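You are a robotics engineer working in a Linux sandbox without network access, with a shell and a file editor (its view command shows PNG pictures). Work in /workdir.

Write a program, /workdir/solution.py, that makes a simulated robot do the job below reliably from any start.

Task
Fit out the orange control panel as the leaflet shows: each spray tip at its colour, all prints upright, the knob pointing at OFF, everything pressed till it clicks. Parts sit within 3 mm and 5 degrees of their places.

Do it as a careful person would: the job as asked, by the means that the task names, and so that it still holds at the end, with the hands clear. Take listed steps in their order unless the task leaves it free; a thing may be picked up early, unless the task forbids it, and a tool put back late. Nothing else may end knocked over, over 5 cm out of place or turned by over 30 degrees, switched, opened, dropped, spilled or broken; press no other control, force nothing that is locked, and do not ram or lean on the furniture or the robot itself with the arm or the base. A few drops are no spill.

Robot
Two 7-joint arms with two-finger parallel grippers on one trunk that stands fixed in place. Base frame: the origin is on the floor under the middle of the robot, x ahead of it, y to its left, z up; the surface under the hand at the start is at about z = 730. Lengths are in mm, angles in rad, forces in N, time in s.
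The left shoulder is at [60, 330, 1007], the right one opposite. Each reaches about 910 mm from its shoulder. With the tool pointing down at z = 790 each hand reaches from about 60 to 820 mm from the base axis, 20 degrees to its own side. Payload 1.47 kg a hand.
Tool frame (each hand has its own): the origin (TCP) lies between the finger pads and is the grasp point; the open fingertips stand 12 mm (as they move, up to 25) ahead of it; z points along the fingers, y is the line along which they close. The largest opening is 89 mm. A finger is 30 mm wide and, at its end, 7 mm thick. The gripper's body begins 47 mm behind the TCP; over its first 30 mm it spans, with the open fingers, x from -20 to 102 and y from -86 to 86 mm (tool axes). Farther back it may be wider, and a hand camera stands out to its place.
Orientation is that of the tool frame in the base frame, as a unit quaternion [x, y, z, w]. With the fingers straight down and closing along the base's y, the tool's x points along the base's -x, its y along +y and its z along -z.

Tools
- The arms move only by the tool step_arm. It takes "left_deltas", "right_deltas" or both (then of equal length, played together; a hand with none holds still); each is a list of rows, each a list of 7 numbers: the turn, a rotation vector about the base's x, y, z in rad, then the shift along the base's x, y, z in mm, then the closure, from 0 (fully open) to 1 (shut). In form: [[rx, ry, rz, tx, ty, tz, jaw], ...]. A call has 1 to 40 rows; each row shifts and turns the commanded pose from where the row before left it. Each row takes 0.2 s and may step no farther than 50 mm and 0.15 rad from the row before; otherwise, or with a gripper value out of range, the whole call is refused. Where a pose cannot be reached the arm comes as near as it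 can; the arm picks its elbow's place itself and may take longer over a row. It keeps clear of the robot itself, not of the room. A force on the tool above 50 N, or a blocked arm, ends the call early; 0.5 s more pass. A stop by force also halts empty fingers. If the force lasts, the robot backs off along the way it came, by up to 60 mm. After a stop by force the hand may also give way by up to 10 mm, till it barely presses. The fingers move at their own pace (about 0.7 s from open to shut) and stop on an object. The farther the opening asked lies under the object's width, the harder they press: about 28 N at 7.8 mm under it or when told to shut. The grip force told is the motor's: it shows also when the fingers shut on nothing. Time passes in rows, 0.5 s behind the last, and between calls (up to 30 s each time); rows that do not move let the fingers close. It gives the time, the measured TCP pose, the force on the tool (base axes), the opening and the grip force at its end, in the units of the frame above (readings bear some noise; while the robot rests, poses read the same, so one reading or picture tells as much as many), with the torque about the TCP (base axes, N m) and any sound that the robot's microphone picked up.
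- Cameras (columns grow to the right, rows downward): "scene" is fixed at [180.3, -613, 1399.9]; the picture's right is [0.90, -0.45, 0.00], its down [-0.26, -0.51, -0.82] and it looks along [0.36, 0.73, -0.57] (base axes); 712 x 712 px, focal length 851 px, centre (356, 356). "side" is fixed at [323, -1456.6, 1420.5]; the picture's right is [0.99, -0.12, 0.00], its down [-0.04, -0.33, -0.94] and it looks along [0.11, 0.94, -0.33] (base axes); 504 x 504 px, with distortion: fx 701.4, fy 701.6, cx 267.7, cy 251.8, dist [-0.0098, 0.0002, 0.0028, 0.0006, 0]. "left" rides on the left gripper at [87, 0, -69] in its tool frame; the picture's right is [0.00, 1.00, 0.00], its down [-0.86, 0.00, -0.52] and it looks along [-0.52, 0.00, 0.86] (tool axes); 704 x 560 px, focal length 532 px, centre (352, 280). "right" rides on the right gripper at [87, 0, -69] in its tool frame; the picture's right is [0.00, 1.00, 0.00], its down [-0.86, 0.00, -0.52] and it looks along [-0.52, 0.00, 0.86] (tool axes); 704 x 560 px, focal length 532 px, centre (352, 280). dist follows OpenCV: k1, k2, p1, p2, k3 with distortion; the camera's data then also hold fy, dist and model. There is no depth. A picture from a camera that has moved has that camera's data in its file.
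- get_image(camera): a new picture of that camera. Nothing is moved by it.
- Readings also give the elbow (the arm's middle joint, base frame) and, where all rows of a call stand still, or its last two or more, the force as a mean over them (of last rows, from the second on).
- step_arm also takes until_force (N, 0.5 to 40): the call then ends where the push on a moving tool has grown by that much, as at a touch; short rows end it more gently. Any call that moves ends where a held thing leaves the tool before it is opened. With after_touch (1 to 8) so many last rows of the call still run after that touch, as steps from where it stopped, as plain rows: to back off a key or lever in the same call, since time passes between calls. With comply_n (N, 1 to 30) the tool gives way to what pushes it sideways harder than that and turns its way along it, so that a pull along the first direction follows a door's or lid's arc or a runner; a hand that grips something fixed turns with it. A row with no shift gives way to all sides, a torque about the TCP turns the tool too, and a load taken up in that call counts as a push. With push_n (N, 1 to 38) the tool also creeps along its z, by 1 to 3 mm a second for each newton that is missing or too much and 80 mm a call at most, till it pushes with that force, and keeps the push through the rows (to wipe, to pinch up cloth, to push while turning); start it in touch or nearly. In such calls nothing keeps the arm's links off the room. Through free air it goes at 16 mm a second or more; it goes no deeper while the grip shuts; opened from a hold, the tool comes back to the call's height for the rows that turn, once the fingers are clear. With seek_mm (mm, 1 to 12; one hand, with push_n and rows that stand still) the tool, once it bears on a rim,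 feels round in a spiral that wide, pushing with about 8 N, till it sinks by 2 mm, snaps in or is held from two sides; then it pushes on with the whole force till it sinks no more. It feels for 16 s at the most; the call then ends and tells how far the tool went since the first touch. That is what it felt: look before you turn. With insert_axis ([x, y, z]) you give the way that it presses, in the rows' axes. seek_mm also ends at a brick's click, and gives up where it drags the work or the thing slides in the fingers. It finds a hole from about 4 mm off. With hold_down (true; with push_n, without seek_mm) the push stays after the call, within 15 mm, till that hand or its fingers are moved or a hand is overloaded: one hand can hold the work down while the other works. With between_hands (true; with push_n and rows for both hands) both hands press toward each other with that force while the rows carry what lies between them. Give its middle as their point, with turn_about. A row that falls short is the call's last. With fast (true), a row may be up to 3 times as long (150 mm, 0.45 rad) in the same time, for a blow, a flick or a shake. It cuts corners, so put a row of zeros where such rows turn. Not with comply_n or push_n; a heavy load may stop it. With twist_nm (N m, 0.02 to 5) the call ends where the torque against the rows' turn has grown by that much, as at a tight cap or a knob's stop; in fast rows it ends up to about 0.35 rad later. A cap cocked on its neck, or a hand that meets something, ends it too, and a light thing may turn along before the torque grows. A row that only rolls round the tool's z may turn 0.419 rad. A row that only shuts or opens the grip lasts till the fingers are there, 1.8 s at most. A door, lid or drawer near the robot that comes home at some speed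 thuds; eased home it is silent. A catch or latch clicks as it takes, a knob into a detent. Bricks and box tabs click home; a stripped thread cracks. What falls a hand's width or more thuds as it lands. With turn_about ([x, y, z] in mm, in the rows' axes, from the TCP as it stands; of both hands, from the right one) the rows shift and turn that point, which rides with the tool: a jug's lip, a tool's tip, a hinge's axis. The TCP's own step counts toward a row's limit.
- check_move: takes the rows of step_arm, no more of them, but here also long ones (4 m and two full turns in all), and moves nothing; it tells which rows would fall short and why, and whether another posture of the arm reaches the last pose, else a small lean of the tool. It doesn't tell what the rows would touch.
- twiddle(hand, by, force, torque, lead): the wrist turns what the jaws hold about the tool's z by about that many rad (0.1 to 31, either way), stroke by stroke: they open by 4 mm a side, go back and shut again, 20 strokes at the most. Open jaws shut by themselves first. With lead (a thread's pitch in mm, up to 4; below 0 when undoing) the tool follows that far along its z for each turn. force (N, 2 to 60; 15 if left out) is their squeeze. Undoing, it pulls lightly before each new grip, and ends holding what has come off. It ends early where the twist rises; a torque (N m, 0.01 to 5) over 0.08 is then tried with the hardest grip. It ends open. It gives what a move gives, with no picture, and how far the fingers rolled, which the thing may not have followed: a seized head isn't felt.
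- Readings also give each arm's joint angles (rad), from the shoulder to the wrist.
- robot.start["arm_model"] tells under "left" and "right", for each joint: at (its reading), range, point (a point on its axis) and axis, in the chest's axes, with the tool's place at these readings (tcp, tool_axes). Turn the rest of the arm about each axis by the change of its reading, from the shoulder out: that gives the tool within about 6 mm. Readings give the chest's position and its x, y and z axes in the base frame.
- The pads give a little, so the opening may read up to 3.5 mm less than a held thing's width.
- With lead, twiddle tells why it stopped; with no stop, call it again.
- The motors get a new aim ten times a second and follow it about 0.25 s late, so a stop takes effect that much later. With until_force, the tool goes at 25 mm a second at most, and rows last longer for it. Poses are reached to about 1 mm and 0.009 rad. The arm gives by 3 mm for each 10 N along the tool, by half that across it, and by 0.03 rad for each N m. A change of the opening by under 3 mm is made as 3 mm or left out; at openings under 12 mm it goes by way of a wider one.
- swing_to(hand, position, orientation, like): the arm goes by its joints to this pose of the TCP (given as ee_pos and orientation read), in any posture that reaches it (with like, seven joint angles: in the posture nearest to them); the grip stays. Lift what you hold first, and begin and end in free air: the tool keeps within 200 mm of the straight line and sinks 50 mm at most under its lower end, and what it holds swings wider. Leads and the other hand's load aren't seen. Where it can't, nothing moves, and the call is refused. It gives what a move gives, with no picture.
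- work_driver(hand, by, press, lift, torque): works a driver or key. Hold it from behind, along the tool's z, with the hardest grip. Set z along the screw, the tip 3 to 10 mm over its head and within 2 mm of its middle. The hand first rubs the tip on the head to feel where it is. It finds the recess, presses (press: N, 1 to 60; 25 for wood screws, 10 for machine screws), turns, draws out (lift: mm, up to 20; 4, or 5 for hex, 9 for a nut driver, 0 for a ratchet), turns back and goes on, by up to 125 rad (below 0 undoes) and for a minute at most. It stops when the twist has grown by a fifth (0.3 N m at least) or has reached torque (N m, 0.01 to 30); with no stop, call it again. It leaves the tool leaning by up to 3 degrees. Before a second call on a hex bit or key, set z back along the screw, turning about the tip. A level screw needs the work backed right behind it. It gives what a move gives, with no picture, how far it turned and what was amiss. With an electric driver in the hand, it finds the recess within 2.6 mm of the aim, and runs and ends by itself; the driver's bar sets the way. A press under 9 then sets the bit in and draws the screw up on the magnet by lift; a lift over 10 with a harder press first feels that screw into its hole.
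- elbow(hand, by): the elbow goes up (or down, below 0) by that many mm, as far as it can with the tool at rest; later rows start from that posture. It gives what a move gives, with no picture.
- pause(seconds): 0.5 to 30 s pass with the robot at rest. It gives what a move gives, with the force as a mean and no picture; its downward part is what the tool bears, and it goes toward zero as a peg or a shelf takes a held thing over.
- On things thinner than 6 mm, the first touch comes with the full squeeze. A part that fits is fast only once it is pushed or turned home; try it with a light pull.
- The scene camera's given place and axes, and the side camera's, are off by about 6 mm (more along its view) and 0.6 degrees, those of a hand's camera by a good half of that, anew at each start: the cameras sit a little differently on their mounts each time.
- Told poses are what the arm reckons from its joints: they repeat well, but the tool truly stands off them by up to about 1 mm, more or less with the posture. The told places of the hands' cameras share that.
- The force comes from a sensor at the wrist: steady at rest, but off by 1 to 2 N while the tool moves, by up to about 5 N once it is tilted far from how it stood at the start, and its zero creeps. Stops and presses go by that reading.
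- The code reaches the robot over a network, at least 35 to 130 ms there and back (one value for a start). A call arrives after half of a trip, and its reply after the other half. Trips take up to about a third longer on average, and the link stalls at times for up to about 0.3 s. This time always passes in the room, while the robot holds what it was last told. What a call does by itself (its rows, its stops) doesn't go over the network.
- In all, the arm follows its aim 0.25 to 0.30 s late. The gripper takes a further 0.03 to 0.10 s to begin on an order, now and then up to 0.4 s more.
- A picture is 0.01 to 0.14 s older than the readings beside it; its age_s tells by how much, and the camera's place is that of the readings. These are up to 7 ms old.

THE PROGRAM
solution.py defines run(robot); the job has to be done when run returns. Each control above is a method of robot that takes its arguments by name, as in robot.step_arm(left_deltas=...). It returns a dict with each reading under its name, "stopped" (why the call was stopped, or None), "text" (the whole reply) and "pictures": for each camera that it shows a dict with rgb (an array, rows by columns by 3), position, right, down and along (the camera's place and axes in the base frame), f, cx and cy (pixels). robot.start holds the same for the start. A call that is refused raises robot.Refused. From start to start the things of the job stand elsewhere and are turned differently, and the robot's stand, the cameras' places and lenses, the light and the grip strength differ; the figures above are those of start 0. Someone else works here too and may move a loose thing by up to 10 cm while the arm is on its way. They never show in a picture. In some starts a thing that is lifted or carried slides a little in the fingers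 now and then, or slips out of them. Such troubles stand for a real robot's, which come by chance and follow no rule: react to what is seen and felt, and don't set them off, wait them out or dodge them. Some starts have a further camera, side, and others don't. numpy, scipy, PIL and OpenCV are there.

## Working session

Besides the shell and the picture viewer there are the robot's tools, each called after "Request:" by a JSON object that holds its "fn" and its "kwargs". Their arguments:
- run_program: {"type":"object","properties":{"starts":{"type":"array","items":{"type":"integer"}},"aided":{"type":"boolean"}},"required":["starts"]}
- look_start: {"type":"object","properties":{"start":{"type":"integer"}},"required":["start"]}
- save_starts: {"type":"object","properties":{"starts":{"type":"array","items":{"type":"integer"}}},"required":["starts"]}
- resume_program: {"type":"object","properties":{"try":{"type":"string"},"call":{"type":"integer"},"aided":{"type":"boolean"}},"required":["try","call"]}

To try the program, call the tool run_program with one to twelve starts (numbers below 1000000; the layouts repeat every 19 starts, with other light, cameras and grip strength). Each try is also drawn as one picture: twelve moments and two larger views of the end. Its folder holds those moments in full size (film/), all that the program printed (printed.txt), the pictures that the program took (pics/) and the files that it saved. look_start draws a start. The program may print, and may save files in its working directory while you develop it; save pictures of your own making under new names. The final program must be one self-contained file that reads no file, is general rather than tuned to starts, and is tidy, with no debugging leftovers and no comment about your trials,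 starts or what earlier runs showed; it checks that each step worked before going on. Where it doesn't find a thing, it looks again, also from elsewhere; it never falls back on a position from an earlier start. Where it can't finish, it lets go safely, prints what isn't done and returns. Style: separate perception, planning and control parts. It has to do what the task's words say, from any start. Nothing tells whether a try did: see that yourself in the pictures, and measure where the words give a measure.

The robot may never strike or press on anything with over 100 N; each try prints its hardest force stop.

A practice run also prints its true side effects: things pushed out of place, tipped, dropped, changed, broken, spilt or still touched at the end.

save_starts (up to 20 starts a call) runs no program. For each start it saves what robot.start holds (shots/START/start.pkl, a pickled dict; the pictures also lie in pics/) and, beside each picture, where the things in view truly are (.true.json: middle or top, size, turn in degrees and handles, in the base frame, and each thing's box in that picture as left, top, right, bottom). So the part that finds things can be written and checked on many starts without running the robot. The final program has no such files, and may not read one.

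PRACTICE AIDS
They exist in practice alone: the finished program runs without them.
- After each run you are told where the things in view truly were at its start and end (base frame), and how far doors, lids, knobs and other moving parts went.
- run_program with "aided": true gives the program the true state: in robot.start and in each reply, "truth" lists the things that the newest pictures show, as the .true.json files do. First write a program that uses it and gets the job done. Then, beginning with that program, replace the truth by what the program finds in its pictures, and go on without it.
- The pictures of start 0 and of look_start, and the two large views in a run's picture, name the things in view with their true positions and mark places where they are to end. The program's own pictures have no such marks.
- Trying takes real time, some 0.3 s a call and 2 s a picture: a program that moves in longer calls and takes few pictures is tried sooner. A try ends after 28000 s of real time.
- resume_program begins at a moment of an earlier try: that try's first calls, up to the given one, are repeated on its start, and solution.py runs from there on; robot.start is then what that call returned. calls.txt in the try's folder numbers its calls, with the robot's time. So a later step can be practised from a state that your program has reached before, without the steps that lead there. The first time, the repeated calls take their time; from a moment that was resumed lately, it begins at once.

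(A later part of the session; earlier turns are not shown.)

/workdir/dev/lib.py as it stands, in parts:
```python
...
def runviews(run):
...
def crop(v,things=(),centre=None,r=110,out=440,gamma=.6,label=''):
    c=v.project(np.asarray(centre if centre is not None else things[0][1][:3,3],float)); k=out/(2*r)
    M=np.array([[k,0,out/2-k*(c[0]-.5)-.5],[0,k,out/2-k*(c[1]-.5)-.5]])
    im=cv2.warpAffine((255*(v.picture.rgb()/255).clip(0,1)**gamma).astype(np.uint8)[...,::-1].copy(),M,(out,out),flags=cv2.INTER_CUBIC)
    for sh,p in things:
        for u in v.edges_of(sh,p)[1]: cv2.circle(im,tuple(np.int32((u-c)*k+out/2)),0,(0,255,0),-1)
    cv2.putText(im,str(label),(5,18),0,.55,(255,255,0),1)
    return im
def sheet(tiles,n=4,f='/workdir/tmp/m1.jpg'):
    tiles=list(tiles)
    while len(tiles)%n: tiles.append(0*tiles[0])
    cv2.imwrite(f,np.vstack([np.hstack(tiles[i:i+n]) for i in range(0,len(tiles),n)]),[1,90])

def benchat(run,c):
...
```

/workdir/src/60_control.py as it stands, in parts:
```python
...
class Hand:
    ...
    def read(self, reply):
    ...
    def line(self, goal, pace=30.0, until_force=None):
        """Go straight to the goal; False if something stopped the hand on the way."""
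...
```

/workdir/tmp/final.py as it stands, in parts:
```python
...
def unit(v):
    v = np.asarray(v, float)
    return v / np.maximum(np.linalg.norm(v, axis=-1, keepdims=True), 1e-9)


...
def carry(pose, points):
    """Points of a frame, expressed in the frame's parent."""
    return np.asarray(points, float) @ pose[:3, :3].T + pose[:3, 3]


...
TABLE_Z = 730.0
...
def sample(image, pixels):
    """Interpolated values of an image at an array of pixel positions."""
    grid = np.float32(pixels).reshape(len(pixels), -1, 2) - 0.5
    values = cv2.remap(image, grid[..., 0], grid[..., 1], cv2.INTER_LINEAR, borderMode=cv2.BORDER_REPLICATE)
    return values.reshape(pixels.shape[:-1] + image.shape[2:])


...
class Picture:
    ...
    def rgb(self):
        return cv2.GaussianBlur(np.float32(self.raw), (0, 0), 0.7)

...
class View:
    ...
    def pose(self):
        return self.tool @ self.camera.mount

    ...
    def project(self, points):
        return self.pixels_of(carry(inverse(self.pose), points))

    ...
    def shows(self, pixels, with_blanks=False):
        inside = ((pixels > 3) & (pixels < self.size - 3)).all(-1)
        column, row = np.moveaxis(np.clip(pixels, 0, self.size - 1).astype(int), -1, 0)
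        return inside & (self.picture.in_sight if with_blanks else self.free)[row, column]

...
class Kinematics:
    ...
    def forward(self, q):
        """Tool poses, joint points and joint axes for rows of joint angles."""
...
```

```bash
cd /workdir && cat dev/lib.py dev/notes.py dev/exp.py | head -220; sed -n 1,80p runs/035_start70/notes.txt | cut -c1-260; ls runs/035_start70 | head -40
```

```text
import pickle,sys,glob,time,os,json
_src=''.join(open(f).read() for f in sorted(glob.glob('/workdir/src/*.py')))
exec(compile(_src,'ALL','exec'))
def note(*a): pass
open('/workdir/tmp/ALL.py','w').write(_src)
np.set_printoptions(precision=2,suppress=True,linewidth=170)
def middle_of(x): return x.middle
def rundir(s):
    return sorted(d for d in glob.glob(f'/workdir/runs/0*_start{s}') if os.path.exists(d+'/log.pkl') and int(d.split('/')[-1][:3])>=8)[0]
def loadlog(s): return pickle.load(open(rundir(s)+'/log.pkl','rb'))
def told(pic):
    return frame(Rotation.from_matrix(np.array([pic['right'],pic['down'],pic['along']]).T).as_matrix(),pic['position'])
def tr(D,name): return [t for t in D['truth'] if name in t['name']]
def kind_of(t):
    for k in KINDS:
        if all(w in t['name'] for w in k.name.split()) and t['name']!='control panel': return k
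def mounts(): return pickle.load(open('/workdir/tmp/mounts.pkl','rb'))
def loadviews(s,tags=('survey',),calibrated=True):
    D=loadlog(s); cams={h:Camera() for h in ('left','right')}
    if calibrated:
        C=mounts()
        for h in cams: cams[h].mount=C[s,h][0]
    V=[View(l['pic'],l['pose'],l['opening'],cams[l['hand']]) for l in D['log'] if l['tag'] in tags]
    for c in cams.values(): learn_tint(c,[v for v in V if v.camera is c])
    return D,V,cams
def show(m): return np.ascontiguousarray(m[::-1,::-1])
KN={k.name:k for k in KINDS}
def loadbench(s):
    f=f'/workdir/tmp/bench{s}.pkl'
    P,R,wall,leaf,S=pickle.load(open(f'/workdir/tmp/scene{s}.pkl','rb'))
    TR=pickle.load(open('/workdir/tmp/truth.pkl','rb'))
    b=Bench(Room(wall,leaf),P,R)
    for n,p in TR[s][1:]:
        c=[Sighting(KN[n],q,sc) for m,q,sc in S if m==n and np.linalg.norm(middle_of(Sighting(KN[n],q,0))-middle_of(Sighting(KN[n],p,0)))<7]
        x=c[0] if c else Sighting(KN[n],p,0)
        if KN[n].has_print: x.pose=p
        b.loose.append(x)
    b.clutter=Clutter.__new__(Clutter)
    if not os.path.exists(f):
        D,V,cams=loadviews(s,('survey','panel'))
        pickle.dump(np.float16(Clutter(V,b.things(),(b.room.distance(MAP_POINTS)>8)&(MAP_POINTS[...,0]>250)).gaps),open(f,'wb'))
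    b.clutter.gaps=np.float32(pickle.load(open(f,'rb')))
    st=pickle.load(open(f'/workdir/shots/{s}/start.pkl','rb'))
    arms={h:ArmPlanner(Kinematics(st['arm_model'][h],np.array(st['chest position'],float)),b.room) for h in ('left','right')}
    for a,o in (('left','right'),('right','left')): arms[a].parked_arm=arms[o].outline(arms[o].rest_posture)
    return b,arms
def pitch_of(g):
    z=g.pose[:3,2]
    if g.is_rough: return 'E%d_%d'%(round(np.degrees(np.arccos(abs(g.pose[2,1]).clip(0,1)))),g.width)
    return int(round(np.degrees(np.arctan2(g.pose[2,0],-g.pose[2,2]))))
def runviews(run):
    d=glob.glob(f'/workdir/runs/{run}*')[0]; out={}
    files={int(os.path.basename(f).split('_')[0]):f for f in glob.glob(d+'/pics/*.png') if not os.path.basename(f).startswith('000')}
    f=open(d+'/views.pkl','rb'); recs=[]
    while True:
        try: recs.append(pickle.load(f))
        except EOFError: break
    loads={}
    for (c,h,tool,op,mount,tint,*ld),k in zip(recs,sorted(files)):
        out[c]=(files[k],tool,op,Camera(mount,tint)); loads[c]=Load(KN[ld[0][0]],*ld[0][1:]) if ld and ld[0] else None
    def get(c):
        f,tool,op,cam=out[c]; j=json.load(open(f[:-4]+'.json')); j['rgb']=cv2.imread(f)[:,:,::-1].copy()
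        return View(j,tool,op,cam)
    get.calls=sorted(out); get.dir=d; get.loads=loads
    return get
def state(run,c):
    d=glob.glob(f'/workdir/runs/{run}*')[0]
    cs=sorted(int(os.path.basename(f)[5:-4]) for f in glob.glob(d+'/state*.pkl')); return pickle.load(open(d+'/state%d.pkl'%max(x for x in cs if x<=c),'rb'))
def crop(v,things=(),centre=None,r=110,out=440,gamma=.6,label=''):
    c=v.project(np.asarray(centre if centre is not None else things[0][1][:3,3],float)); k=out/(2*r)
    M=np.array([[k,0,out/2-k*(c[0]-.5)-.5],[0,k,out/2-k*(c[1]-.5)-.5]])
    im=cv2.warpAffine((255*(v.picture.rgb()/255).clip(0,1)**gamma).astype(np.uint8)[...,::-1].copy(),M,(out,out),flags=cv2.INTER_CUBIC)
    for sh,p in things:
        for u in v.edges_of(sh,p)[1]: cv2.circle(im,tuple(np.int32((u-c)*k+out/2)),0,(0,255,0),-1)
    cv2.putText(im,str(label),(5,18),0,.55,(255,255,0),1)
    return im
def sheet(tiles,n=4,f='/workdir/tmp/m1.jpg'):
    tiles=list(tiles)
    while len(tiles)%n: tiles.append(0*tiles[0])
    cv2.imwrite(f,np.vstack([np.hstack(tiles[i:i+n]) for i in range(0,len(tiles),n)]),[1,90])

def benchat(run,c):
    S=state(run,c); d=glob.glob(f'/workdir/runs/{run}*')[0]; b=Bench(Room(S['wall'],S['leaf']),S['panel'],S['rack'])
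    b.loose=[Sighting(KN[n],p,s) for n,p,s in S['loose']]; b.steps=leaflet_steps([n.split()[0] for n,_,_ in S['seats'][-5:]])
    for s,(n,f,h) in zip(b.seats,S['seats']): s.filled,s.home=f,h
    def cl(f):
        x=Clutter.__new__(Clutter); g=np.load(f'{d}/{f}'); x.gaps=g['h'] if 'h' in g else np.uint8(np.where(g['g']==255,255,g['g']*.75+.5)); return x
    b.clutter=cl(S.get('clutter','clutter.npz')); b.first_clutter=cl(S.get('first') or S.get('clutter','clutter.npz'))
    st=pickle.load(open('/workdir/shots/%d/start.pkl'%(int(d.split('start')[-1])%19),'rb'))
    arms={h:ArmPlanner(Kinematics(st['arm_model'][h],np.array(st['chest position'],float)),b.room) for h in ('left','right')}
    for a,o in (('left','right'),('right','left')): arms[a].parked_arm=arms[o].outline(arms[o].rest_posture)
    return b,arms
def dots(im,v,shape,pose,cc,r,col=(0,255,0)):
    out=im.shape[0]
    for u in v.edges_of(shape,pose)[1]: cv2.circle(im,tuple(np.int32((u-cc)*out/(2*r)+out/2)),1,col,-1)
def inhand(get,c,r=130,out=480,pose=None):
    v=get(c); L=get.loads[c]; k=L.kind
    if pose is None: pose=sight_in_hand(L,v)
    p=v.tool@pose; im=crop(v,[],p[:3,3],r=r,out=out,label=c); sh=Squashed(k.shape,(v.opening+.3)/k.shape.head.width[0]) if k.is_soft else k.shape
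    dots(im,v,sh,p,v.project(p[:3,3]),r); return im

import pickle as _pk
def _fmt(x):
    if isinstance(x,np.ndarray):
        if x.shape==(6,): return '[%.1f %.1f %.1f|%.1f %.1f %.1f]'%(*x[:3],*np.degrees(x[3:]))
        return '['+' '.join('%.1f'%v for v in x.ravel())+']'
    if isinstance(x,(float,np.floating)): return '%.2f'%x
    return str(x).replace('np.float64','')
_calls=[0]; _out=open('notes.txt','w')
def note(*a): _out.write('%d '%_calls[0]+' '.join(map(_fmt,a))+'\n'); _out.flush()
def pitch_of(g):
    if g.is_rough: return 'E%d_%d'%(round(np.degrees(np.arccos(abs(g.pose[2,1]).clip(0,1)))),g.width)
    return int(round(np.degrees(np.arctan2(g.pose[2,0],-g.pose[2,2]))))
class _Counting:
    def __init__(s,r): s._r=r
    def __getattr__(s,n):
        f=getattr(s._r,n)
        if n in('start','Refused'): return f
        def g(**k):
            _calls[0]+=1; r=f(**k)
            if r.get('heard'): note('HEARD',r['heard'])
            if r.get('stopped') and 'as was asked' not in r['stopped']: note('STOPPED',r['stopped'][:200])
            return r
        return g
_run=run
def run(robot):
    import traceback
    try: _run(_Counting(robot))
    except Exception: note(traceback.format_exc()[-900:]); print('CRASH')

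import os as _os
_KN={k.name:k for k in KINDS}
def _save(job):
    b=job.bench
    if not hasattr(b.clutter,'_f'):
        b.clutter._f=_os.path.abspath('clutter%d.npz'%_calls[0]); np.savez_compressed(b.clutter._f,h=b.clutter.gaps)
    _pk.dump(dict(clutter=_os.path.basename(b.clutter._f),first=_os.path.basename(getattr(b.first_clutter,'_f','')),wall=b.room.wall_y,leaf=b.room.leaflets,panel=b.panel,rack=b.rack,loose=[(p.kind.name,p.pose,p.score) for p in b.loose],
      seats=[(s.kind.name,s.filled,s.home) for s in b.seats],cams={n:(h.camera.mount,h.camera.tint,h.closure) for n,h in job.hands.items()}),open('state%d.pkl'%_calls[0],'wb'))
_nm=Job.next_move
def _next(self,*a): _save(self); return _nm(self,*a)
Job.next_move=_next
def _resume(d,c,state=None,patch=None):
    work=Job.work
    def do(job):
        S=_pk.load(open(f'/workdir/runs/{d}/state{state or c}.pkl','rb')); b=job.bench; _calls[0]=c
        b.room.wall_y,b.room.leaflets,b.panel,b.rack=S['wall'],S['leaf'],S['panel'],S['rack']
        b.loose=[Sighting(_KN[n],p,s) for n,p,s in S['loose']]
        b.steps=leaflet_steps([n.split()[0] for n,_,_ in S['seats'][-5:]])
        for s,(n,f,h) in zip(b.seats,S['seats']): s.filled,s.home=f,h
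        for n,h in job.hands.items(): h.camera.mount,h.camera.tint,h.closure=S['cams'][n]
        def cl(f):
            x=Clutter.__new__(Clutter); g=np.load(f'/workdir/runs/{d}/{f}'); x.gaps=g['h'] if 'h' in g else np.uint8(np.where(g['g']==255,255,g['g']*.75+.5)); return x
        b.clutter=cl(S.get('clutter','clutter.npz')); b.first_clutter=cl(S.get('first') or S.get('clutter','clutter.npz'))
        if patch: patch(job)
        work(job)
    Job.work=do
_look=Hand.look
def _look2(self):
    v=_look(self); open('views.pkl','ab').write(_pk.dumps((_calls[0],self.name,v.tool,v.opening,self.camera.mount.copy(),self.camera.tint.copy(),self.load and (self.load.kind.name,self.load.pose,self.load.up)))); return v
Hand.look=_look2
def _p(job):
    b=job.bench
    s=[s for s in b.seats if s.kind.name=='green tip'][0]; s.filled=True
    b.loose=[p for p in b.loose if p.kind is not s.kind]
    try: job.fitter.press(s)
    except Setback as e: note('SB',str(e))
    job.MOST_MOVES=0
_resume('032_start62',1028,state=984,patch=_p)
Job.finish=lambda s: None
41 slab 0.84 [607.6 184.6 764.0] -87.99
58 fits [(0.84, 1196), (0.88, 928), (0.87, 945), (0.83, 1104), (0.85, 1139)]
58 fits [(0.84, 1196), (0.88, 928), (0.87, 945), (0.83, 1104), (0.85, 1139)]
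66 fits [(0.86, 1207), (0.88, 934)]
66 fits [(0.86, 1207), (0.88, 934)]
66 rack 0.42 [585.1 -35.9 745.7] 179.49
89 inspect white tip 0.42 [479.7 -120.3 741.4] 5 0.50 [478.6 -119.8 741.2] up90
89 stock [('gauge', 0.79, [367.0, 130.0, 743.0]), ('grommet', 0.71, [307.0, 305.0, 738.0]), ('grommet', 0.7, [745.0, 131.0, 738.0]), ('grommet', 0.69, [586.0, 390.0, 738.0]), ('grommet', 0.66, [488.0, 332.0, 738.0]), ('grommet', 0.62, [725.0, 235.0, 738.0]), (
89 == grommet [586.0 389.7 737.4] up0 [('left', 0, (1.3))]
94 seen 0.62 [0.2 0.2 -0.0|-0.1 0.2 -0.0]
97 seen 0.65 [-0.4 -0.3 0.0|-0.1 0.3 -0.0]
103 grip 19.30 26 12.10 [-0.4 -0.5 2.3] [0.4 -0.4 0.5|0.4 0.2 0.2]
108 in hand 0.52 [-0.2 -0.2 0.2|-0.0 0.3 0.0] 19.30
108 panel 0.81 [0.2 -0.4 0.1|0.0 -0.0 0.5]
111 in hand 0.55 [-0.1 0.0 0.1|0.2 -0.1 0.0] 19.30
111 panel 0.78 [-0.1 0.3 0.1|0.0 -0.0 0.1]
114 in hand 0.51 [0.1 -0.0 -0.2|-0.0 -0.0 0.0] 19.30
114 panel 0.78 [0.0 0.1 -0.0|-0.0 -0.0 0.0]
123 hover [0.8 0.5 8.2|-0.0 -0.1 0.1]
124 touch [0.1 0.4 4.8|-0.1 0.0 0.1] [0.3 -0.1 -0.5] True
125 push [2.4 -0.3 1.1|-0.0 -0.3 0.1] [-1.2 0.3 3.6]
128 in hand 0.51 [0.0 -0.0 -0.2|-0.0 -0.4 0.0] 25.50
128 lean grommet 0.38
134 panel 0.70 [1.2 -0.7 0.0|-0.0 -0.0 -0.5]
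141 top [0.4 -0.2 1.4|0.0 0.2 -0.1] [0.1 -0.1 0.1]
142    7 [1.6 -0.4 1.3|-0.0 -0.2 0.0] [-1.8 0.3 6.1]
143    17 [1.4 -0.4 1.2|0.0 -0.6 0.0] [-2.6 0.3 15.3]
144 HEARD snap
144    21 [0.6 -0.1 0.0|0.1 -0.9 -0.1] [-1.2 -0.1 19.9]
145 == grommet [488.3 331.8 737.9] up0 [('left', 0, (1.2))]
149 seen 0.67 [-0.0 0.4 -0.1|-0.1 0.2 0.0]
152 seen 0.74 [0.0 -0.3 -0.2|-0.0 0.1 0.0]
162 grip 19.60 26 10.60 [0.8 -0.2 0.3] [-0.4 0.2 0.1|-0.0 0.4 0.1]
167 in hand 0.60 [-0.6 -0.0 -0.1|-0.9 0.6 -0.2] 19.60
167 panel 0.76 [0.3 0.4 0.2|-0.0 -0.1 0.0]
170 in hand 0.61 [-0.3 -0.1 0.3|-0.2 0.4 -0.3] 19.60
170 panel 0.57 [-0.4 0.3 0.1|-0.0 0.0 0.0]
173 in hand 0.56 [0.1 0.1 -0.1|-0.2 -0.1 -0.1] 19.60
173 panel 0.56 [0.2 0.1 0.4|0.0 -0.0 0.0]
180 hover [-0.3 0.0 8.5|0.1 -0.3 0.1]
181 touch [-0.1 -0.3 0.9|0.1 -0.3 0.1] [0.2 -0.3 0.9] False
184 in hand 0.59 [-0.0 -0.1 -0.1|0.9 -0.2 -0.0] 26.00
184 lean grommet 0.82
190 panel 0.76 [-0.1 -0.2 -0.5|-0.0 -0.1 -0.0]
192 top [0.1 0.2 1.3|-0.2 0.1 -0.4] [0.6 -0.1 0.3]
193    7 [0.9 0.0 1.0|-0.3 -0.2 -0.3] [-0.8 0.5 5.5]
194    17 [0.7 0.1 0.9|-0.4 -0.5 -0.4] [-2.8 0.1 15.3]
195 HEARD snap
195    21 [0.3 0.2 0.0|-0.5 -0.8 -0.3] [-2.4 0.3 20.1]
196 == grommet [725.1 234.8 737.1] up0 [('left', 0, (1.3))]
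200 seen 0.71 [-0.2 -0.8 -0.0|0.1 -0.3 0.0]
203 seen 0.64 [0.3 0.0 0.3|0.2 -0.3 0.0]
210 grip 19.60 26 10.60 [0.3 -0.6 0.1] [-0.0 0.8 -0.4|-0.2 -0.2 0.1]
215 in hand 0.60 [-0.3 -0.2 -0.2|1.1 1.0 0.4] 19.60
215 panel 0.73 [0.2 0.2 0.1|0.0 -0.0 -0.1]
218 in hand 0.59 [-0.0 -0.0 0.1|0.5 -0.1 0.4] 19.60
218 panel 0.58 [-0.2 0.1 0.0|0.0 -0.0 -0.0]
221 in hand 0.51 [-0.0 -0.0 0.0|0.0 0.0 0.1] 19.60
221 panel 0.56 [-0.1 -0.2 0.0|-0.0 -0.0 -0.0]
228 hover [0.0 0.2 8.2|-0.1 0.0 -0.1]
229 touch [0.2 -0.2 1.8|0.0 -0.1 -0.1] [-0.1 -0.2 2.0] False
232 in hand 0.54 [-0.1 0.1 -0.0|-0.1 -0.4 0.0] 26.00
232 lean grommet 0.36
238 panel 0.72 [0.3 0.3 -0.2|0.0 0.0 -0.0]
245 top [0.2 -0.0 1.2|-0.0 -0.1 -0.0] [0.6 -0.6 0.7]
246    7 [1.3 -0.4 0.9|-0.1 -0.3 -0.0] [-1.6 -0.1 5.9]
247    17 [1.1 -0.3 0.8|-0.2 -0.6 0.1] [-1.6 0.2 14.7]
248    21 [0.8 -0.3 0.6|-0.4 -0.9 0.1] [-0.5 -0.1 19.5]
249 HEARD snap
249    25 [0.4 -0.2 -0.1|-0.4 -0.9 0.1] [-0.0 -0.0 23.9]
250 == grommet [744.9 130.8 737.4] up0 [('left', 12, (1.4))]
254 seen 0.60 [-0.9 -0.3 -0.1|0.1 0.0 -0.0]
257 seen 0.45 [0.5 0.3 -0.0|0.1 -0.0 -0.0]
270 grip 19.60 26 10.40 [0.7 -0.3 0.7] [0.2 0.8 -0.8|0.1 0.0 0.0]
275 in hand 0.62 [-0.8 -0.1 0.0|0.6 -0.7 0.2] 19.60
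275 panel 0.69 [0.4 -0.8 0.3|0.1 0.0 -0.1]
278 in hand 0.59 [0.1 -0.1 -0.1|0.4 0.2 0.2] 19.60
278 panel 0.64 [-0.1 0.4 0.2|0.1 0.0 0.1]
281 in hand 0.62 [0.1 -0.0 -0.2|-0.2 0.1 -0.0] 26.00
281 panel 0.62 [0.3 -0.4 0.0|0.1 -0.0 0.0]
calls.txt
clutter89.npz
film
film.png
notes.txt
pics
printed.txt
solution.py
state145.pkl
state196.pkl
state250.pkl
state308.pkl
state89.pkl
views.pkl
```

```bash
cd /workdir && sed -n 92,200p runs/035_start70/notes.txt | cut -c1-220 | grep -v refused; sed -n 1,6p runs/035_start70/calls.txt | cut -c1-400; grep -n "MAP_X\|MAP_Y" src/*.py | head
```

```text
312 seen 0.69 [0.7 -0.2 -0.1|-0.1 -0.0 0.0]
315 seen 0.55 [-0.3 -0.5 0.0|-0.1 -0.1 0.0]
325 grip 15.10 26 0.00 [-0.3 -0.3 -1.1] [0.1 -0.0 0.4|0.2 0.0 -0.0]
325 SETBACK Setback('the fingers missed the grommet') 
334 SETBACK Setback("the left arm can't swing there") 
341 SETBACK Setback("the left arm can't swing there") 
387 slab 0.80 [615.1 184.7 764.0] -88.34
387 rack 0.40 [584.9 -35.9 745.7] 179.55
412 SETBACK Setback("the left arm can't swing there") 
420 SETBACK Setback("the left arm can't swing there") 
428 SETBACK Setback("the left arm can't swing there") 
434 SETBACK Setback("the left arm can't swing there") 
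480 slab 0.79 [615.1 185.4 763.9] -88.31
480 rack 0.42 [585.1 -36.0 745.7] 179.51
505 SETBACK Setback("the left arm can't swing there") 
554 slab 0.77 [614.7 185.1 764.1] -88.37
554 rack 0.41 [584.9 -35.6 745.6] 179.59
579 SETBACK Setback("the left arm can't swing there") 
580 PEAK 310492 218.74
1 5.4 s swing_to
2 6.5 s step_arm
3 13.1 s swing_to
4 14.2 s step_arm
5 14.3 s get_image
6 15.6 s swing_to
src/33_mosaic.py:17:MAP_X, MAP_Y = np.arange(220, 920, MAP_STEP), np.arange(-440, 680, MAP_STEP)
src/33_mosaic.py:18:MAP_POINTS = np.stack(np.meshgrid(MAP_X, MAP_Y, [TABLE_Z], indexing="ij"), -1)[:, :, 0]
src/34_search.py:127:    line = np.median(steps[(MAP_X > 280) & (MAP_X < 680)], 0) * (MAP_Y[2:-2] > 420)
src/34_search.py:128:    return MAP_Y[2:-2][np.argmax(line > 0.8 * line.max())] if line.max() > 0.08 else None
src/34_search.py:135:    rise = (np.roll(paper, -2, 0) - np.roll(paper, 2, 0) - 0.3) * seen * ((MAP_X > 600) & (MAP_X < 900))[:, None]
```

```bash
cd /workdir && cat > tmp/a.py <<'E'
import re,glob,numpy as np
rows=[]
for d in sorted(glob.glob('runs/03[0-5]_start*')):
    if not glob.glob(d+'/calls.txt'): continue
    for l in open(d+'/calls.txt'):
        if 'swing_to' in l:
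            rows.append((d,l))
print(len(rows)); print(rows[0]); print(rows[5])
E
python3 tmp/a.py
```

```text
4960
('runs/030_start44', '1 5.4 s swing_to\n')
('runs/030_start44', '13 22.1 s swing_to\n')
```

```bash
cd /workdir && cat > tmp/a.py <<'E'
exec(open('dev/lib.py').read())
b,arms=benchat('035_start70',308)
A=arms['left']; k=A.kin
print(k.limits, k.shoulder)
Q=np.array([[-0.84,-1.25,0.75,2.79,0.65,1.59,2.55],[-0.68,-1.14,0.66,2.78,0.52,1.53,2.53],[-0.87,-1.34,0.67,2.8,0.69,1.73,0.07],[-0.95,-1.57,0.75,2.83,0.93,1.93,-2.25],[-0.4,-1.3,0.75,2.8,0.67,1.63,2.57],[-0.7,-1.21,0.62,2.62,0.78,1.78,-1.82],[0.38,-0.39,0.35,2.82,1.24,0.53,1.37],[0.35,-0.46,0.04,2.74,-0.35,1.14,2.39],A.rest_posture])
P,pts,ax=k.forward(Q)
for q,p,pt in zip(Q,P,pts):
    h=carry(p,A.HAND)
    print(q,'tool',p[:3,3].round(),'z',p[:3,2],'elbow',pt[3].round(),'wrist',pt[4].round(),'handmin x',h[:,0].min().round(),'d sh xy',np.linalg.norm(h[:,:2]-k.shoulder[:2],axis=1).min().round(), 'd sh', np.linalg.norm(h-k.shoulder,axis=1).min().round())
g=runviews('035_start70'); print([c for c in g.calls if 300<c<400])
t=[]
for c in (312,315):
    t.append(crop(g(c),[],(307,305,738),r=200,label=c))
for c in [c for c in g.calls if 325<c<390]:
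    v=g(c); u=v.project(np.array([253.,271,738]))
    if 0<u[0]<704 and 0<u[1]<560: t.append(crop(v,[],(253,271,738),r=200,label=c))
sheet(t[:8])
E
python3 tmp/a.py; cat runs/035_start70/printed.txt | head -20
```

```text
[[-3.05  3.05]
 [-2.02  2.06]
 [-3.05  3.05]
 [-0.05  3.16]
 [-3.05  3.05]
 [-1.66  3.11]
 [-3.05  3.05]] [  60.2  330.1 1006.8]
[-0.84 -1.25  0.75  2.79  0.65  1.59  2.55] tool [262. 306. 924.] z [-0.09  0.   -1.  ] elbow [ -91.  108. 1136.] wrist [ 222.  263. 1175.] handmin x 162.0 d sh xy 102.0 d sh 102.0
[-0.68 -1.14  0.66  2.78  0.52  1.53  2.53] tool [256. 304. 931.] z [-0.12  0.03 -0.99] elbow [-113.  149. 1167.] wrist [ 218.  264. 1184.] handmin x 158.0 d sh xy 101.0 d sh 102.0
[-0.87 -1.34  0.67  2.8   0.69  1.73  0.07] tool [247. 290. 935.] z [-0.07 -0.1  -0.99] elbow [ -93.   98. 1114.] wrist [ 204.  270. 1189.] handmin x 184.0 d sh xy 127.0 d sh 129.0
[-0.95 -1.57  0.75  2.83  0.93  1.93 -2.25] tool [252. 244. 924.] z [-0.   -0.2  -0.98] elbow [ -81.   71. 1045.] wrist [ 194.  246. 1176.] handmin x 163.0 d sh xy 123.0 d sh 128.0
[-0.4  -1.3   0.75  2.8   0.67  1.63  2.57] tool [225. 220. 924.] z [-0.08  0.03 -1.  ] elbow [-176.  191. 1122.] wrist [ 171.  199. 1175.] handmin x 127.0 d sh xy 97.0 d sh 97.0
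[-0.7  -1.21  0.62  2.62  0.78  1.78 -1.82] tool [266. 202. 991.] z [-0.05 -0.24 -0.97] elbow [-118.  140. 1150.] wrist [ 208.  234. 1240.] handmin x 180.0 d sh xy 167.0 d sh 171.0
[ 0.38 -0.39  0.35  2.82  1.24  0.53  1.37] tool [314.  63. 872.] z [ 0.08 -0.56 -0.83] elbow [  -8.  338. 1297.] wrist [ 222.  179. 1084.] handmin x 220.0 d sh xy 231.0 d sh 231.0
[ 0.35 -0.46  0.04  2.74 -0.35  1.14  2.39] tool [308. 303. 880.] z [-0.1   0.39 -0.91] elbow [ -19.  357. 1293.] wrist [ 270.  243. 1128.] handmin x 228.0 d sh xy 181.0 d sh 189.0
[ 0.11 -0.68  0.    2.39  0.    1.43  1.95] tool [ 340.  300. 1050.] z [ 0. -0. -1.] elbow [ -84.  346. 1267.] wrist [ 264.  308. 1297.] handmin x 252.0 d sh xy 197.0 d sh 227.0
[312, 315, 345, 348, 352, 355, 358, 361, 364, 367, 372, 375, 378, 381, 384, 387, 392, 395, 398]
Setback: the fingers missed the grommet.
Setback: the left arm can't swing there.
Setback: the left arm can't swing there.
Setback: the left arm can't swing there.
Setback: the left arm can't swing there.
Setback: the left arm can't swing there.
Setback: the left arm can't swing there.
Setback: the left arm can't swing there.
Setback: the left arm can't swing there.
Not done: the grommet at (104, 40) on the panel; the meter at (-36, -34) on the panel; the gauge at (-102, -34) on the panel; the rocker at (58, -34) on the panel; the indicator at (16, -34) on the panel; the knob at (110, -34) on the panel; the red tip at (-104, 40) on the panel; the yellow tip at (-52, 40) on the panel; the green tip at (0, 40) on the panel; the white tip at (52, 40) on the panel; the black tip at (104, 40) on the panel.
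```

View /workdir/tmp/m1.jpg

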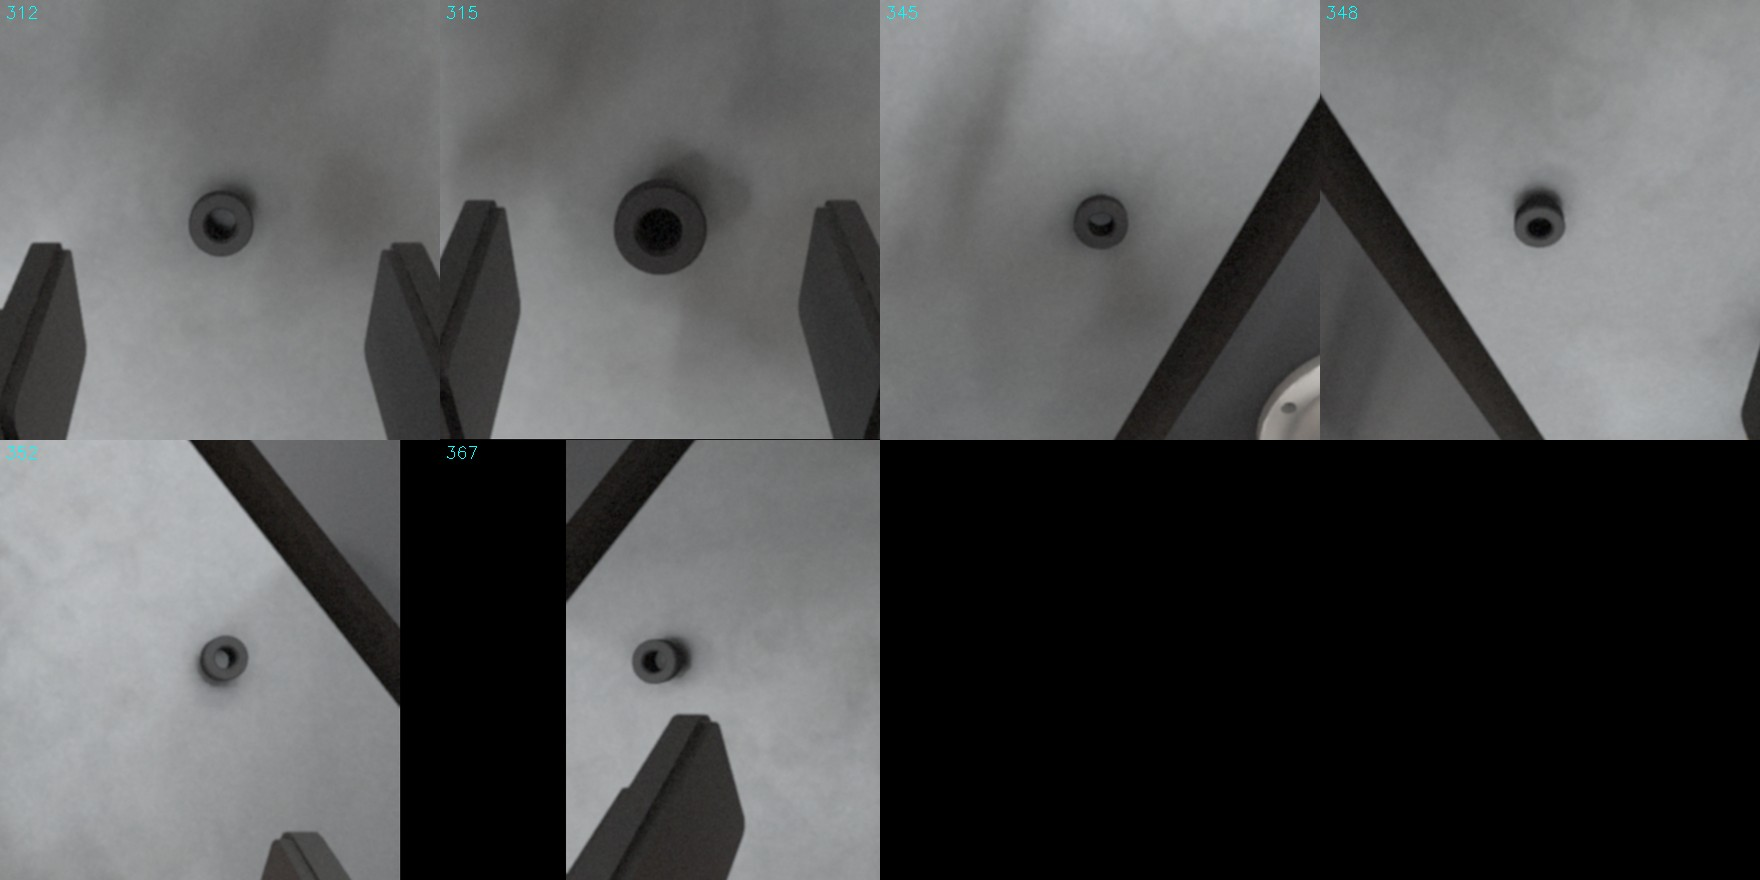

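```bash
cd /workdir && cat src/33_mosaic.py && sed -n 1,205p src/34_search.py
```

```text
def learn_tint(camera, views):
    """Most of what the views show of the bench is bare grey table."""
    points = MAP_POINTS[::3, ::3].reshape(-1, 3)
    points = points[(points[:, 0] < 720) & (points[:, 1] < 450)]
    tones = []
    for view in views:
        pixels = view.project(points)
        tones.append(tones_of(sample(view.picture.rgb(), pixels[None])[0, view.shows(pixels)]))
    tints = np.vstack(tones)[:, 1:]
    tint = np.median(tints[np.abs(tints).max(1) < 0.35], 0)
    camera.tint[1:] = np.median(tints[np.linalg.norm(tints - tint, axis=1) < 0.08], 0)


MAP_STEP = 2.0
MAP_X, MAP_Y = np.arange(220, 920, MAP_STEP), np.arange(-440, 680, MAP_STEP)
MAP_POINTS = np.stack(np.meshgrid(MAP_X, MAP_Y, [TABLE_Z], indexing="ij"), -1)[:, :, 0]


def top_view(views, layer, height=0.0):
    """A map of the bench at a height, averaged from each view's layer; steep views count most."""
    points = MAP_POINTS + (0, 0, height)
    total, weights = 0.0, 1e-6
    for view in views:
        pixels = view.project(points)
        weight = view.shows(pixels) * unit(view.pose[:3, 3] - points)[..., 2] ** 6
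        total = total + (sample(np.float32(layer(view)), pixels).T * weight.T).T
        weights = weights + weight
    return (total.T / weights.T).T


def colour_layer(name):
    return lambda view: view.picture.colour(name) / np.float32(255)


def grid_of(radius, step):
    """Level shifts that fill a circle."""
    marks = np.arange(-np.floor(radius / step), np.floor(radius / step) + 1) * step
    points = np.stack(np.meshgrid(marks, marks, [0.0]), -1).reshape(-1, 3)
    return points[np.linalg.norm(points, axis=1) <= radius + 1e-6]


def picture_moves(view, pose, shifts):
    return (view.project(pose[:3, 3] + shifts) - view.project(pose[:3, 3]))[:, None]


def edge_likeness(shape, pose, view, shifts):
    """For each shift of the pose: how well the picture bears out the shape's edges, from 0 to 1."""
    _, pixels, normals = view.edges_of(shape, pose)
    if len(pixels) < 20:
        return np.zeros(len(shifts))
    few = slice(None, None, len(pixels) // 150 + 1)
    doubled = np.c_[normals[few, 0] ** 2 - normals[few, 1] ** 2, 2 * normals[few].prod(1)]
    grain = sample(view.picture.grain(), pixels[few] + picture_moves(view, pose, shifts))
    return (grain * doubled).sum(-1).clip(0).mean(1)


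def colour_likeness(shape, pose, view, shifts):
    """For each shift of the pose: how well the picture shows the shape's colours in it and not round it."""
    pixels, moves = view.project(carry(pose, shape.rim_points)), picture_moves(view, pose, shifts)
    low, high = pixels.min(0), pixels.max(0)
    cells = np.stack(np.meshgrid(*np.linspace(1.15 * low - 0.15 * high, 1.15 * high - 0.15 * low, 26).T), -1)
    local = inverse(pose)
    colours = shape.cast(carry(local, view.pose[:3, 3]), view.rays(cells.reshape(-1, 2)) @ local[:3, :3].T)[1]
    colours, shown = colours.reshape(cells.shape[:2]), view.shows(cells)

    def agreement(colour, where):
        column, row = np.moveaxis(np.clip(cells[where & shown] + moves, 0, view.size - 1).astype(int), -1, 0)
        shares = view.picture.colour(COLOURS[colour])[row, column]
        return shares.mean(1) / 255 if shares.size else np.full(len(shifts), 0.5)

    present = [colour for colour in range(len(COLOURS))
               if (colours == colour).sum() >= 5 and shown[colours == colour].mean() > 0.4]
    inside = np.array([agreement(colour, colours == colour) for colour in present] or [0.0])
    near, nearby = (cv2.dilate(np.uint8(colours >= 0), np.ones((k, k), np.uint8)) > 0 for k in (3, 7))
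    around = 1 - (shape.head.colour != "steel") * agreement(COLOURS.index(shape.head.colour), nearby & ~near)
    return np.exp(np.mean(np.log(inside + 0.03), 0)) * np.sqrt(around)


def likeness(shape, pose, view, shifts, doubt=0.0):
    """Edges and colours together. `doubt` discounts the colours, which mislead in the hand's shadow."""
    colours = colour_likeness(shape, pose, view, shifts)
    return edge_likeness(shape, pose, view, shifts) * (doubt + (1 - doubt) * colours)


def views_on(views, point, radius, most=3):
    """The views that show a ball best: whole, near and from above."""
    def merit(view):
        way = view.pose[:3, 3] - point
        ring = view.project(point) + circle(0, 0, radius * view.focal / np.linalg.norm(way))[::6]
        whole = view.shows(ring, with_blanks=True).mean() * (way @ view.pose[:3, 2] < 0)
        return whole ** 6 * (0.15 + view.shows(ring).mean()) * unit(way)[2] ** 2 / np.linalg.norm(way)
    ranked = sorted(views, key=merit, reverse=True)
    return [view for view in ranked[:most] if merit(view) > max(0.3 * merit(ranked[0]), 1e-4)]


@dataclass(eq=False)
class Sighting:
    """A part that has been seen: how well the pictures bore it out, and how closely and often it was looked at."""
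    kind: Kind
    pose: np.ndarray
    score: float
    is_inspected: bool = False
    looks: int = 0

    @property
    def middle(self):
        return carry(self.pose, (0, 0, self.kind.shape.middle))

    def overlaps(self, other):
        room = (min(self.kind.shape.head.width) + min(other.kind.shape.head.width)) / 2
        return np.linalg.norm(self.middle - other.middle) < 0.75 * room


def best_fit(shape, guesses, views, reach, freedom, doubt=0.0):
    """The best of the guessed poses, each moved by up to `reach`, fitted to the edges: (pose, score)."""
    def scores(pose, shifts):
        return [likeness(shape, pose, view, shifts, doubt) for view in views]

    shifts = grid_of(reach, np.clip(reach / 10, 0.6, 1.5))
    totals = np.array([np.sum(scores(guess, shifts), 0) for guess in guesses])
    fitted = []
    for k in np.argsort(-totals.max(1))[:3]:
        pose = fit_edges(shape, moved(guesses[k], shifts[totals[k].argmax()]), views, freedom, (3, 2, 1.5)).pose
        fitted.append((pose, float(np.max(scores(pose, grid_of(0.7, 0.7)), 1).mean())))
    return max(fitted, key=lambda entry: entry[1])


def best_oblong(share, size, rim, yaws):
    """Where on a map an oblong has most of the share inside it and least in the rim round it: (response, pose)."""
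    marks = np.arange(-np.ceil(max(size) / 2 / MAP_STEP) - 15, np.ceil(max(size) / 2 / MAP_STEP) + 16) * MAP_STEP
    offsets = np.stack(np.meshgrid(marks, marks, [0], indexing="ij"), -1)[:, :, 0]
    best = (-np.inf, np.eye(4))
    for yaw in np.radians(yaws):
        beyond = (np.abs(carry(turn(z=-yaw), offsets)[..., :2]) - np.divide(size, 2)).max(-1)
        inside, outside = soft_step(-beyond, 1.0), np.abs(beyond - 6) < 6
        kernel = inside / inside.sum() - rim * outside / outside.sum()
        response = cv2.filter2D(np.float32(share), -1, np.float32(kernel), borderType=cv2.BORDER_CONSTANT)
        if response.max() > best[0]:
            best = (response.max(), moved(turn(z=yaw), MAP_POINTS[np.unravel_index(response.argmax(), response.shape)]))
    return best


def find_slab(shape, views):
    """A large oblong thing of one colour, such as the panel or the rack: (pose, score)."""
    share = top_view(views, colour_layer(shape.head.colour), -shape.low)
    rough = best_oblong(share, shape.head.width, 0.5, range(0, 180, 2))[1] @ shift(z=-shape.low)
    guesses = [rough @ shift(x=slide) @ turn(z=flip + yaw)
               for flip in (0, np.pi) for yaw in np.radians((-1.5, 0, 1.5)) for slide in (-16, 0, 16)]
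    fits = [best_fit(shape, guesses, [view], 10, (5, 5, 0.5, 0.003, 0.003, 0.03))
            for view in views_on(views, rough[:3, 3], 60)]
    return max(fits, key=lambda entry: entry[1], default=(rough, 0.0))


def find_wall(views):
    """The y of the wall at the left, whose foot is a long straight edge on the table; None if there is none."""
    tones = top_view(views, lambda view: np.dstack([view.picture.shades()[0], 3 * view.picture.tones()[..., 1:]]))
    seen = top_view(views, lambda view: view.free) > 0.5
    steps = np.linalg.norm(tones[:, 4:] - tones[:, :-4], axis=2) * (seen[:, 4:] & seen[:, :-4])
    line = np.median(steps[(MAP_X > 280) & (MAP_X < 680)], 0) * (MAP_Y[2:-2] > 420)
    return MAP_Y[2:-2][np.argmax(line > 0.8 * line.max())] if line.max() > 0.08 else None


def find_leaflets(views):
    """Poses of the middles of the leaflets' feet, where the table gives way to paper; x points behind them."""
    paper = ndimage.uniform_filter1d(top_view(views, colour_layer("white")), 3, axis=0)
    seen = top_view(views, lambda view: view.free) > 0.5
    rise = (np.roll(paper, -2, 0) - np.roll(paper, 2, 0) - 0.3) * seen * ((MAP_X > 600) & (MAP_X < 900))[:, None]
    leaflets = []
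    for _ in range(3):
        response, pose = best_oblong(rise, (MAP_STEP, LEAFLET_WIDTH), 0, np.arange(-15, 15.1, 0.5))
        if response < 0.06:
            break
        leaflets.append(pose)
        rise[np.abs(carry(inverse(pose), MAP_POINTS)[..., 1]) < LEAFLET_WIDTH / 2] = -0.3
    return leaflets


def spots_on(share, radius, most, allowed=True):
    """The places on a map where a patch of about this radius stands out best."""
    inner, outer = (cv2.GaussianBlur(np.float32(share), (0, 0), factor * radius / MAP_STEP) for factor in (0.55, 1.6))
    response = (inner - outer) * allowed
    peaks = np.argwhere((response == ndimage.maximum_filter(response, 9)) & (response > 0.04))
    return [MAP_POINTS[tuple(peak)] for peak in sorted(peaks, key=lambda peak: -response[tuple(peak)])[:most]]


def guesses_at(kind, rests, spot, height=None):
    """Poses of the kind, in each rest and heading, that put its middle or this height on its axis over the spot."""
    poses, height = [], kind.shape.middle if height is None else height
    for rest in rests:
        any_turn = abs(rest[2, 2]) > 0.99 and kind.shape.head.is_round and not (kind is KNOB and rest[2, 2] > 0)
        for yaw in [0.0] if any_turn else np.arange(0, 2 * np.pi, np.pi / 12):
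            pose = turn(z=yaw) @ rest
            poses.append(moved(pose, spot - carry(pose, (0, 0, height)) * (1, 1, 0)))
    return poses


ON_TABLE, LEANING = (3, 3, 0.3, 0.01, 0.01, 0.15), (3, 3, 2, 0.15, 0.15, 0.15)


def sight_at(kind, guesses, views, reach, freedom=ON_TABLE, doubt=0.0):
    chosen = views_on(views, carry(guesses[0], (0, 0, kind.shape.middle)), kind.shape.radius + 6)
    return Sighting(kind, *best_fit(kind.shape, guesses, chosen, reach, freedom, doubt)) if chosen else None


def better_of(seen, other):
    """The first sighting, unless the other is clearly better."""
    return other if other and other.score > 1.15 * seen.score else seen


def sight_leaning(seen, views, doubt=0.0):
    """The sighting again, in case the part leans on something."""
    shape = seen.kind.shape
    floor = carry(seen.pose, shape.rim_points)[:, 2].min()
    guesses = [seen.pose]
    for angle, way in itertools.product((0.2, 0.4, 0.6), np.arange(6) * np.pi / 3):
        axis = turn(z=heading(seen.pose, 2) + way)[:3, 1]
        tipped = shift(*seen.middle) @ turn(*angle * axis) @ shift(*-seen.middle) @ seen.pose
        guesses.append(moved(tipped, (floor - carry(tipped, shape.rim_points)[:, 2].min()) * UP))
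    leaning = sight_at(seen.kind, guesses, views, 6, LEANING, doubt)
    tips = leaning and np.linalg.norm(leaning.pose[2, :3] - seen.pose[2, :3]) > 0.1
    return better_of(seen, leaning) if tips else seen


def cue_spots(kind, views, allowed):
    """The places on the table where the kind's telltale colour shows."""
    colour, height, radius = kind.cue
    share = top_view(views, colour_layer(colour), carry(kind.usual_rests[0], (0, 0, height))[2])
    return spots_on(share, radius, 14 if colour == "black" else 4, allowed)


def sight_all_round(lead, floor, views):
    """How a part lies near the lead, from slanted views of several sides; None if they don't show the place."""
    kind, spot = lead.kind, np.r_[lead.middle[:2], floor]
    sightings = [sight_at(kind, guesses_at(kind, rests, spot), views, 15)
                 for rests in ([kind.standing], [kind.inverted], kind.lying + kind.propped)]
    best = max((sight_leaning(seen, views) for seen in sightings if seen), key=lambda seen: seen.score, default=None)
    return best and better_of(best, sight_at(kind, [lead.pose], views, 4, LEANING))
```

```bash
cd /workdir && cat > tmp/a.py <<'E'
exec(open('dev/lib.py').read())
# table front edge from the first-sweep pictures of several runs
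out=[]
xs=np.arange(120,330,2.); ys=np.arange(-250,450,4.)
P=np.stack(np.meshgrid(xs,ys,[TABLE_Z],indexing='ij'),-1)[:,:,0]
for s in list(range(68,80))+list(range(61,68)):
    g=runviews('%s_start%d'%('035' if s>=68 else '032',s))
    V=[g(c) for c in g.calls[:22]]
    tot=0;w=1e-6
    for v in V:
        px=v.project(P); wt=v.shows(px)*unit(v.pose[:3,3]-P)[...,2]**6
        tot=tot+sample(np.float32(v.picture.rgb()),px)*wt[...,None]; w=w+wt
    im=(tot/w[...,None]).clip(0,255).astype(np.uint8)[::-1,::-1,::-1]
    im=cv2.resize(im,None,fx=2,fy=1.5)
    for x in (200,255,300):
        r=int((xs[-1]-x)/2*1.5); cv2.line(im,(0,r),(30,r),(0,255,0),1)
    cv2.putText(im,str(s),(35,18),0,.55,(255,255,0),1)
    out.append(im)
sheet(out,4)
E
python3 tmp/a.py
```

```text
(no output)
```

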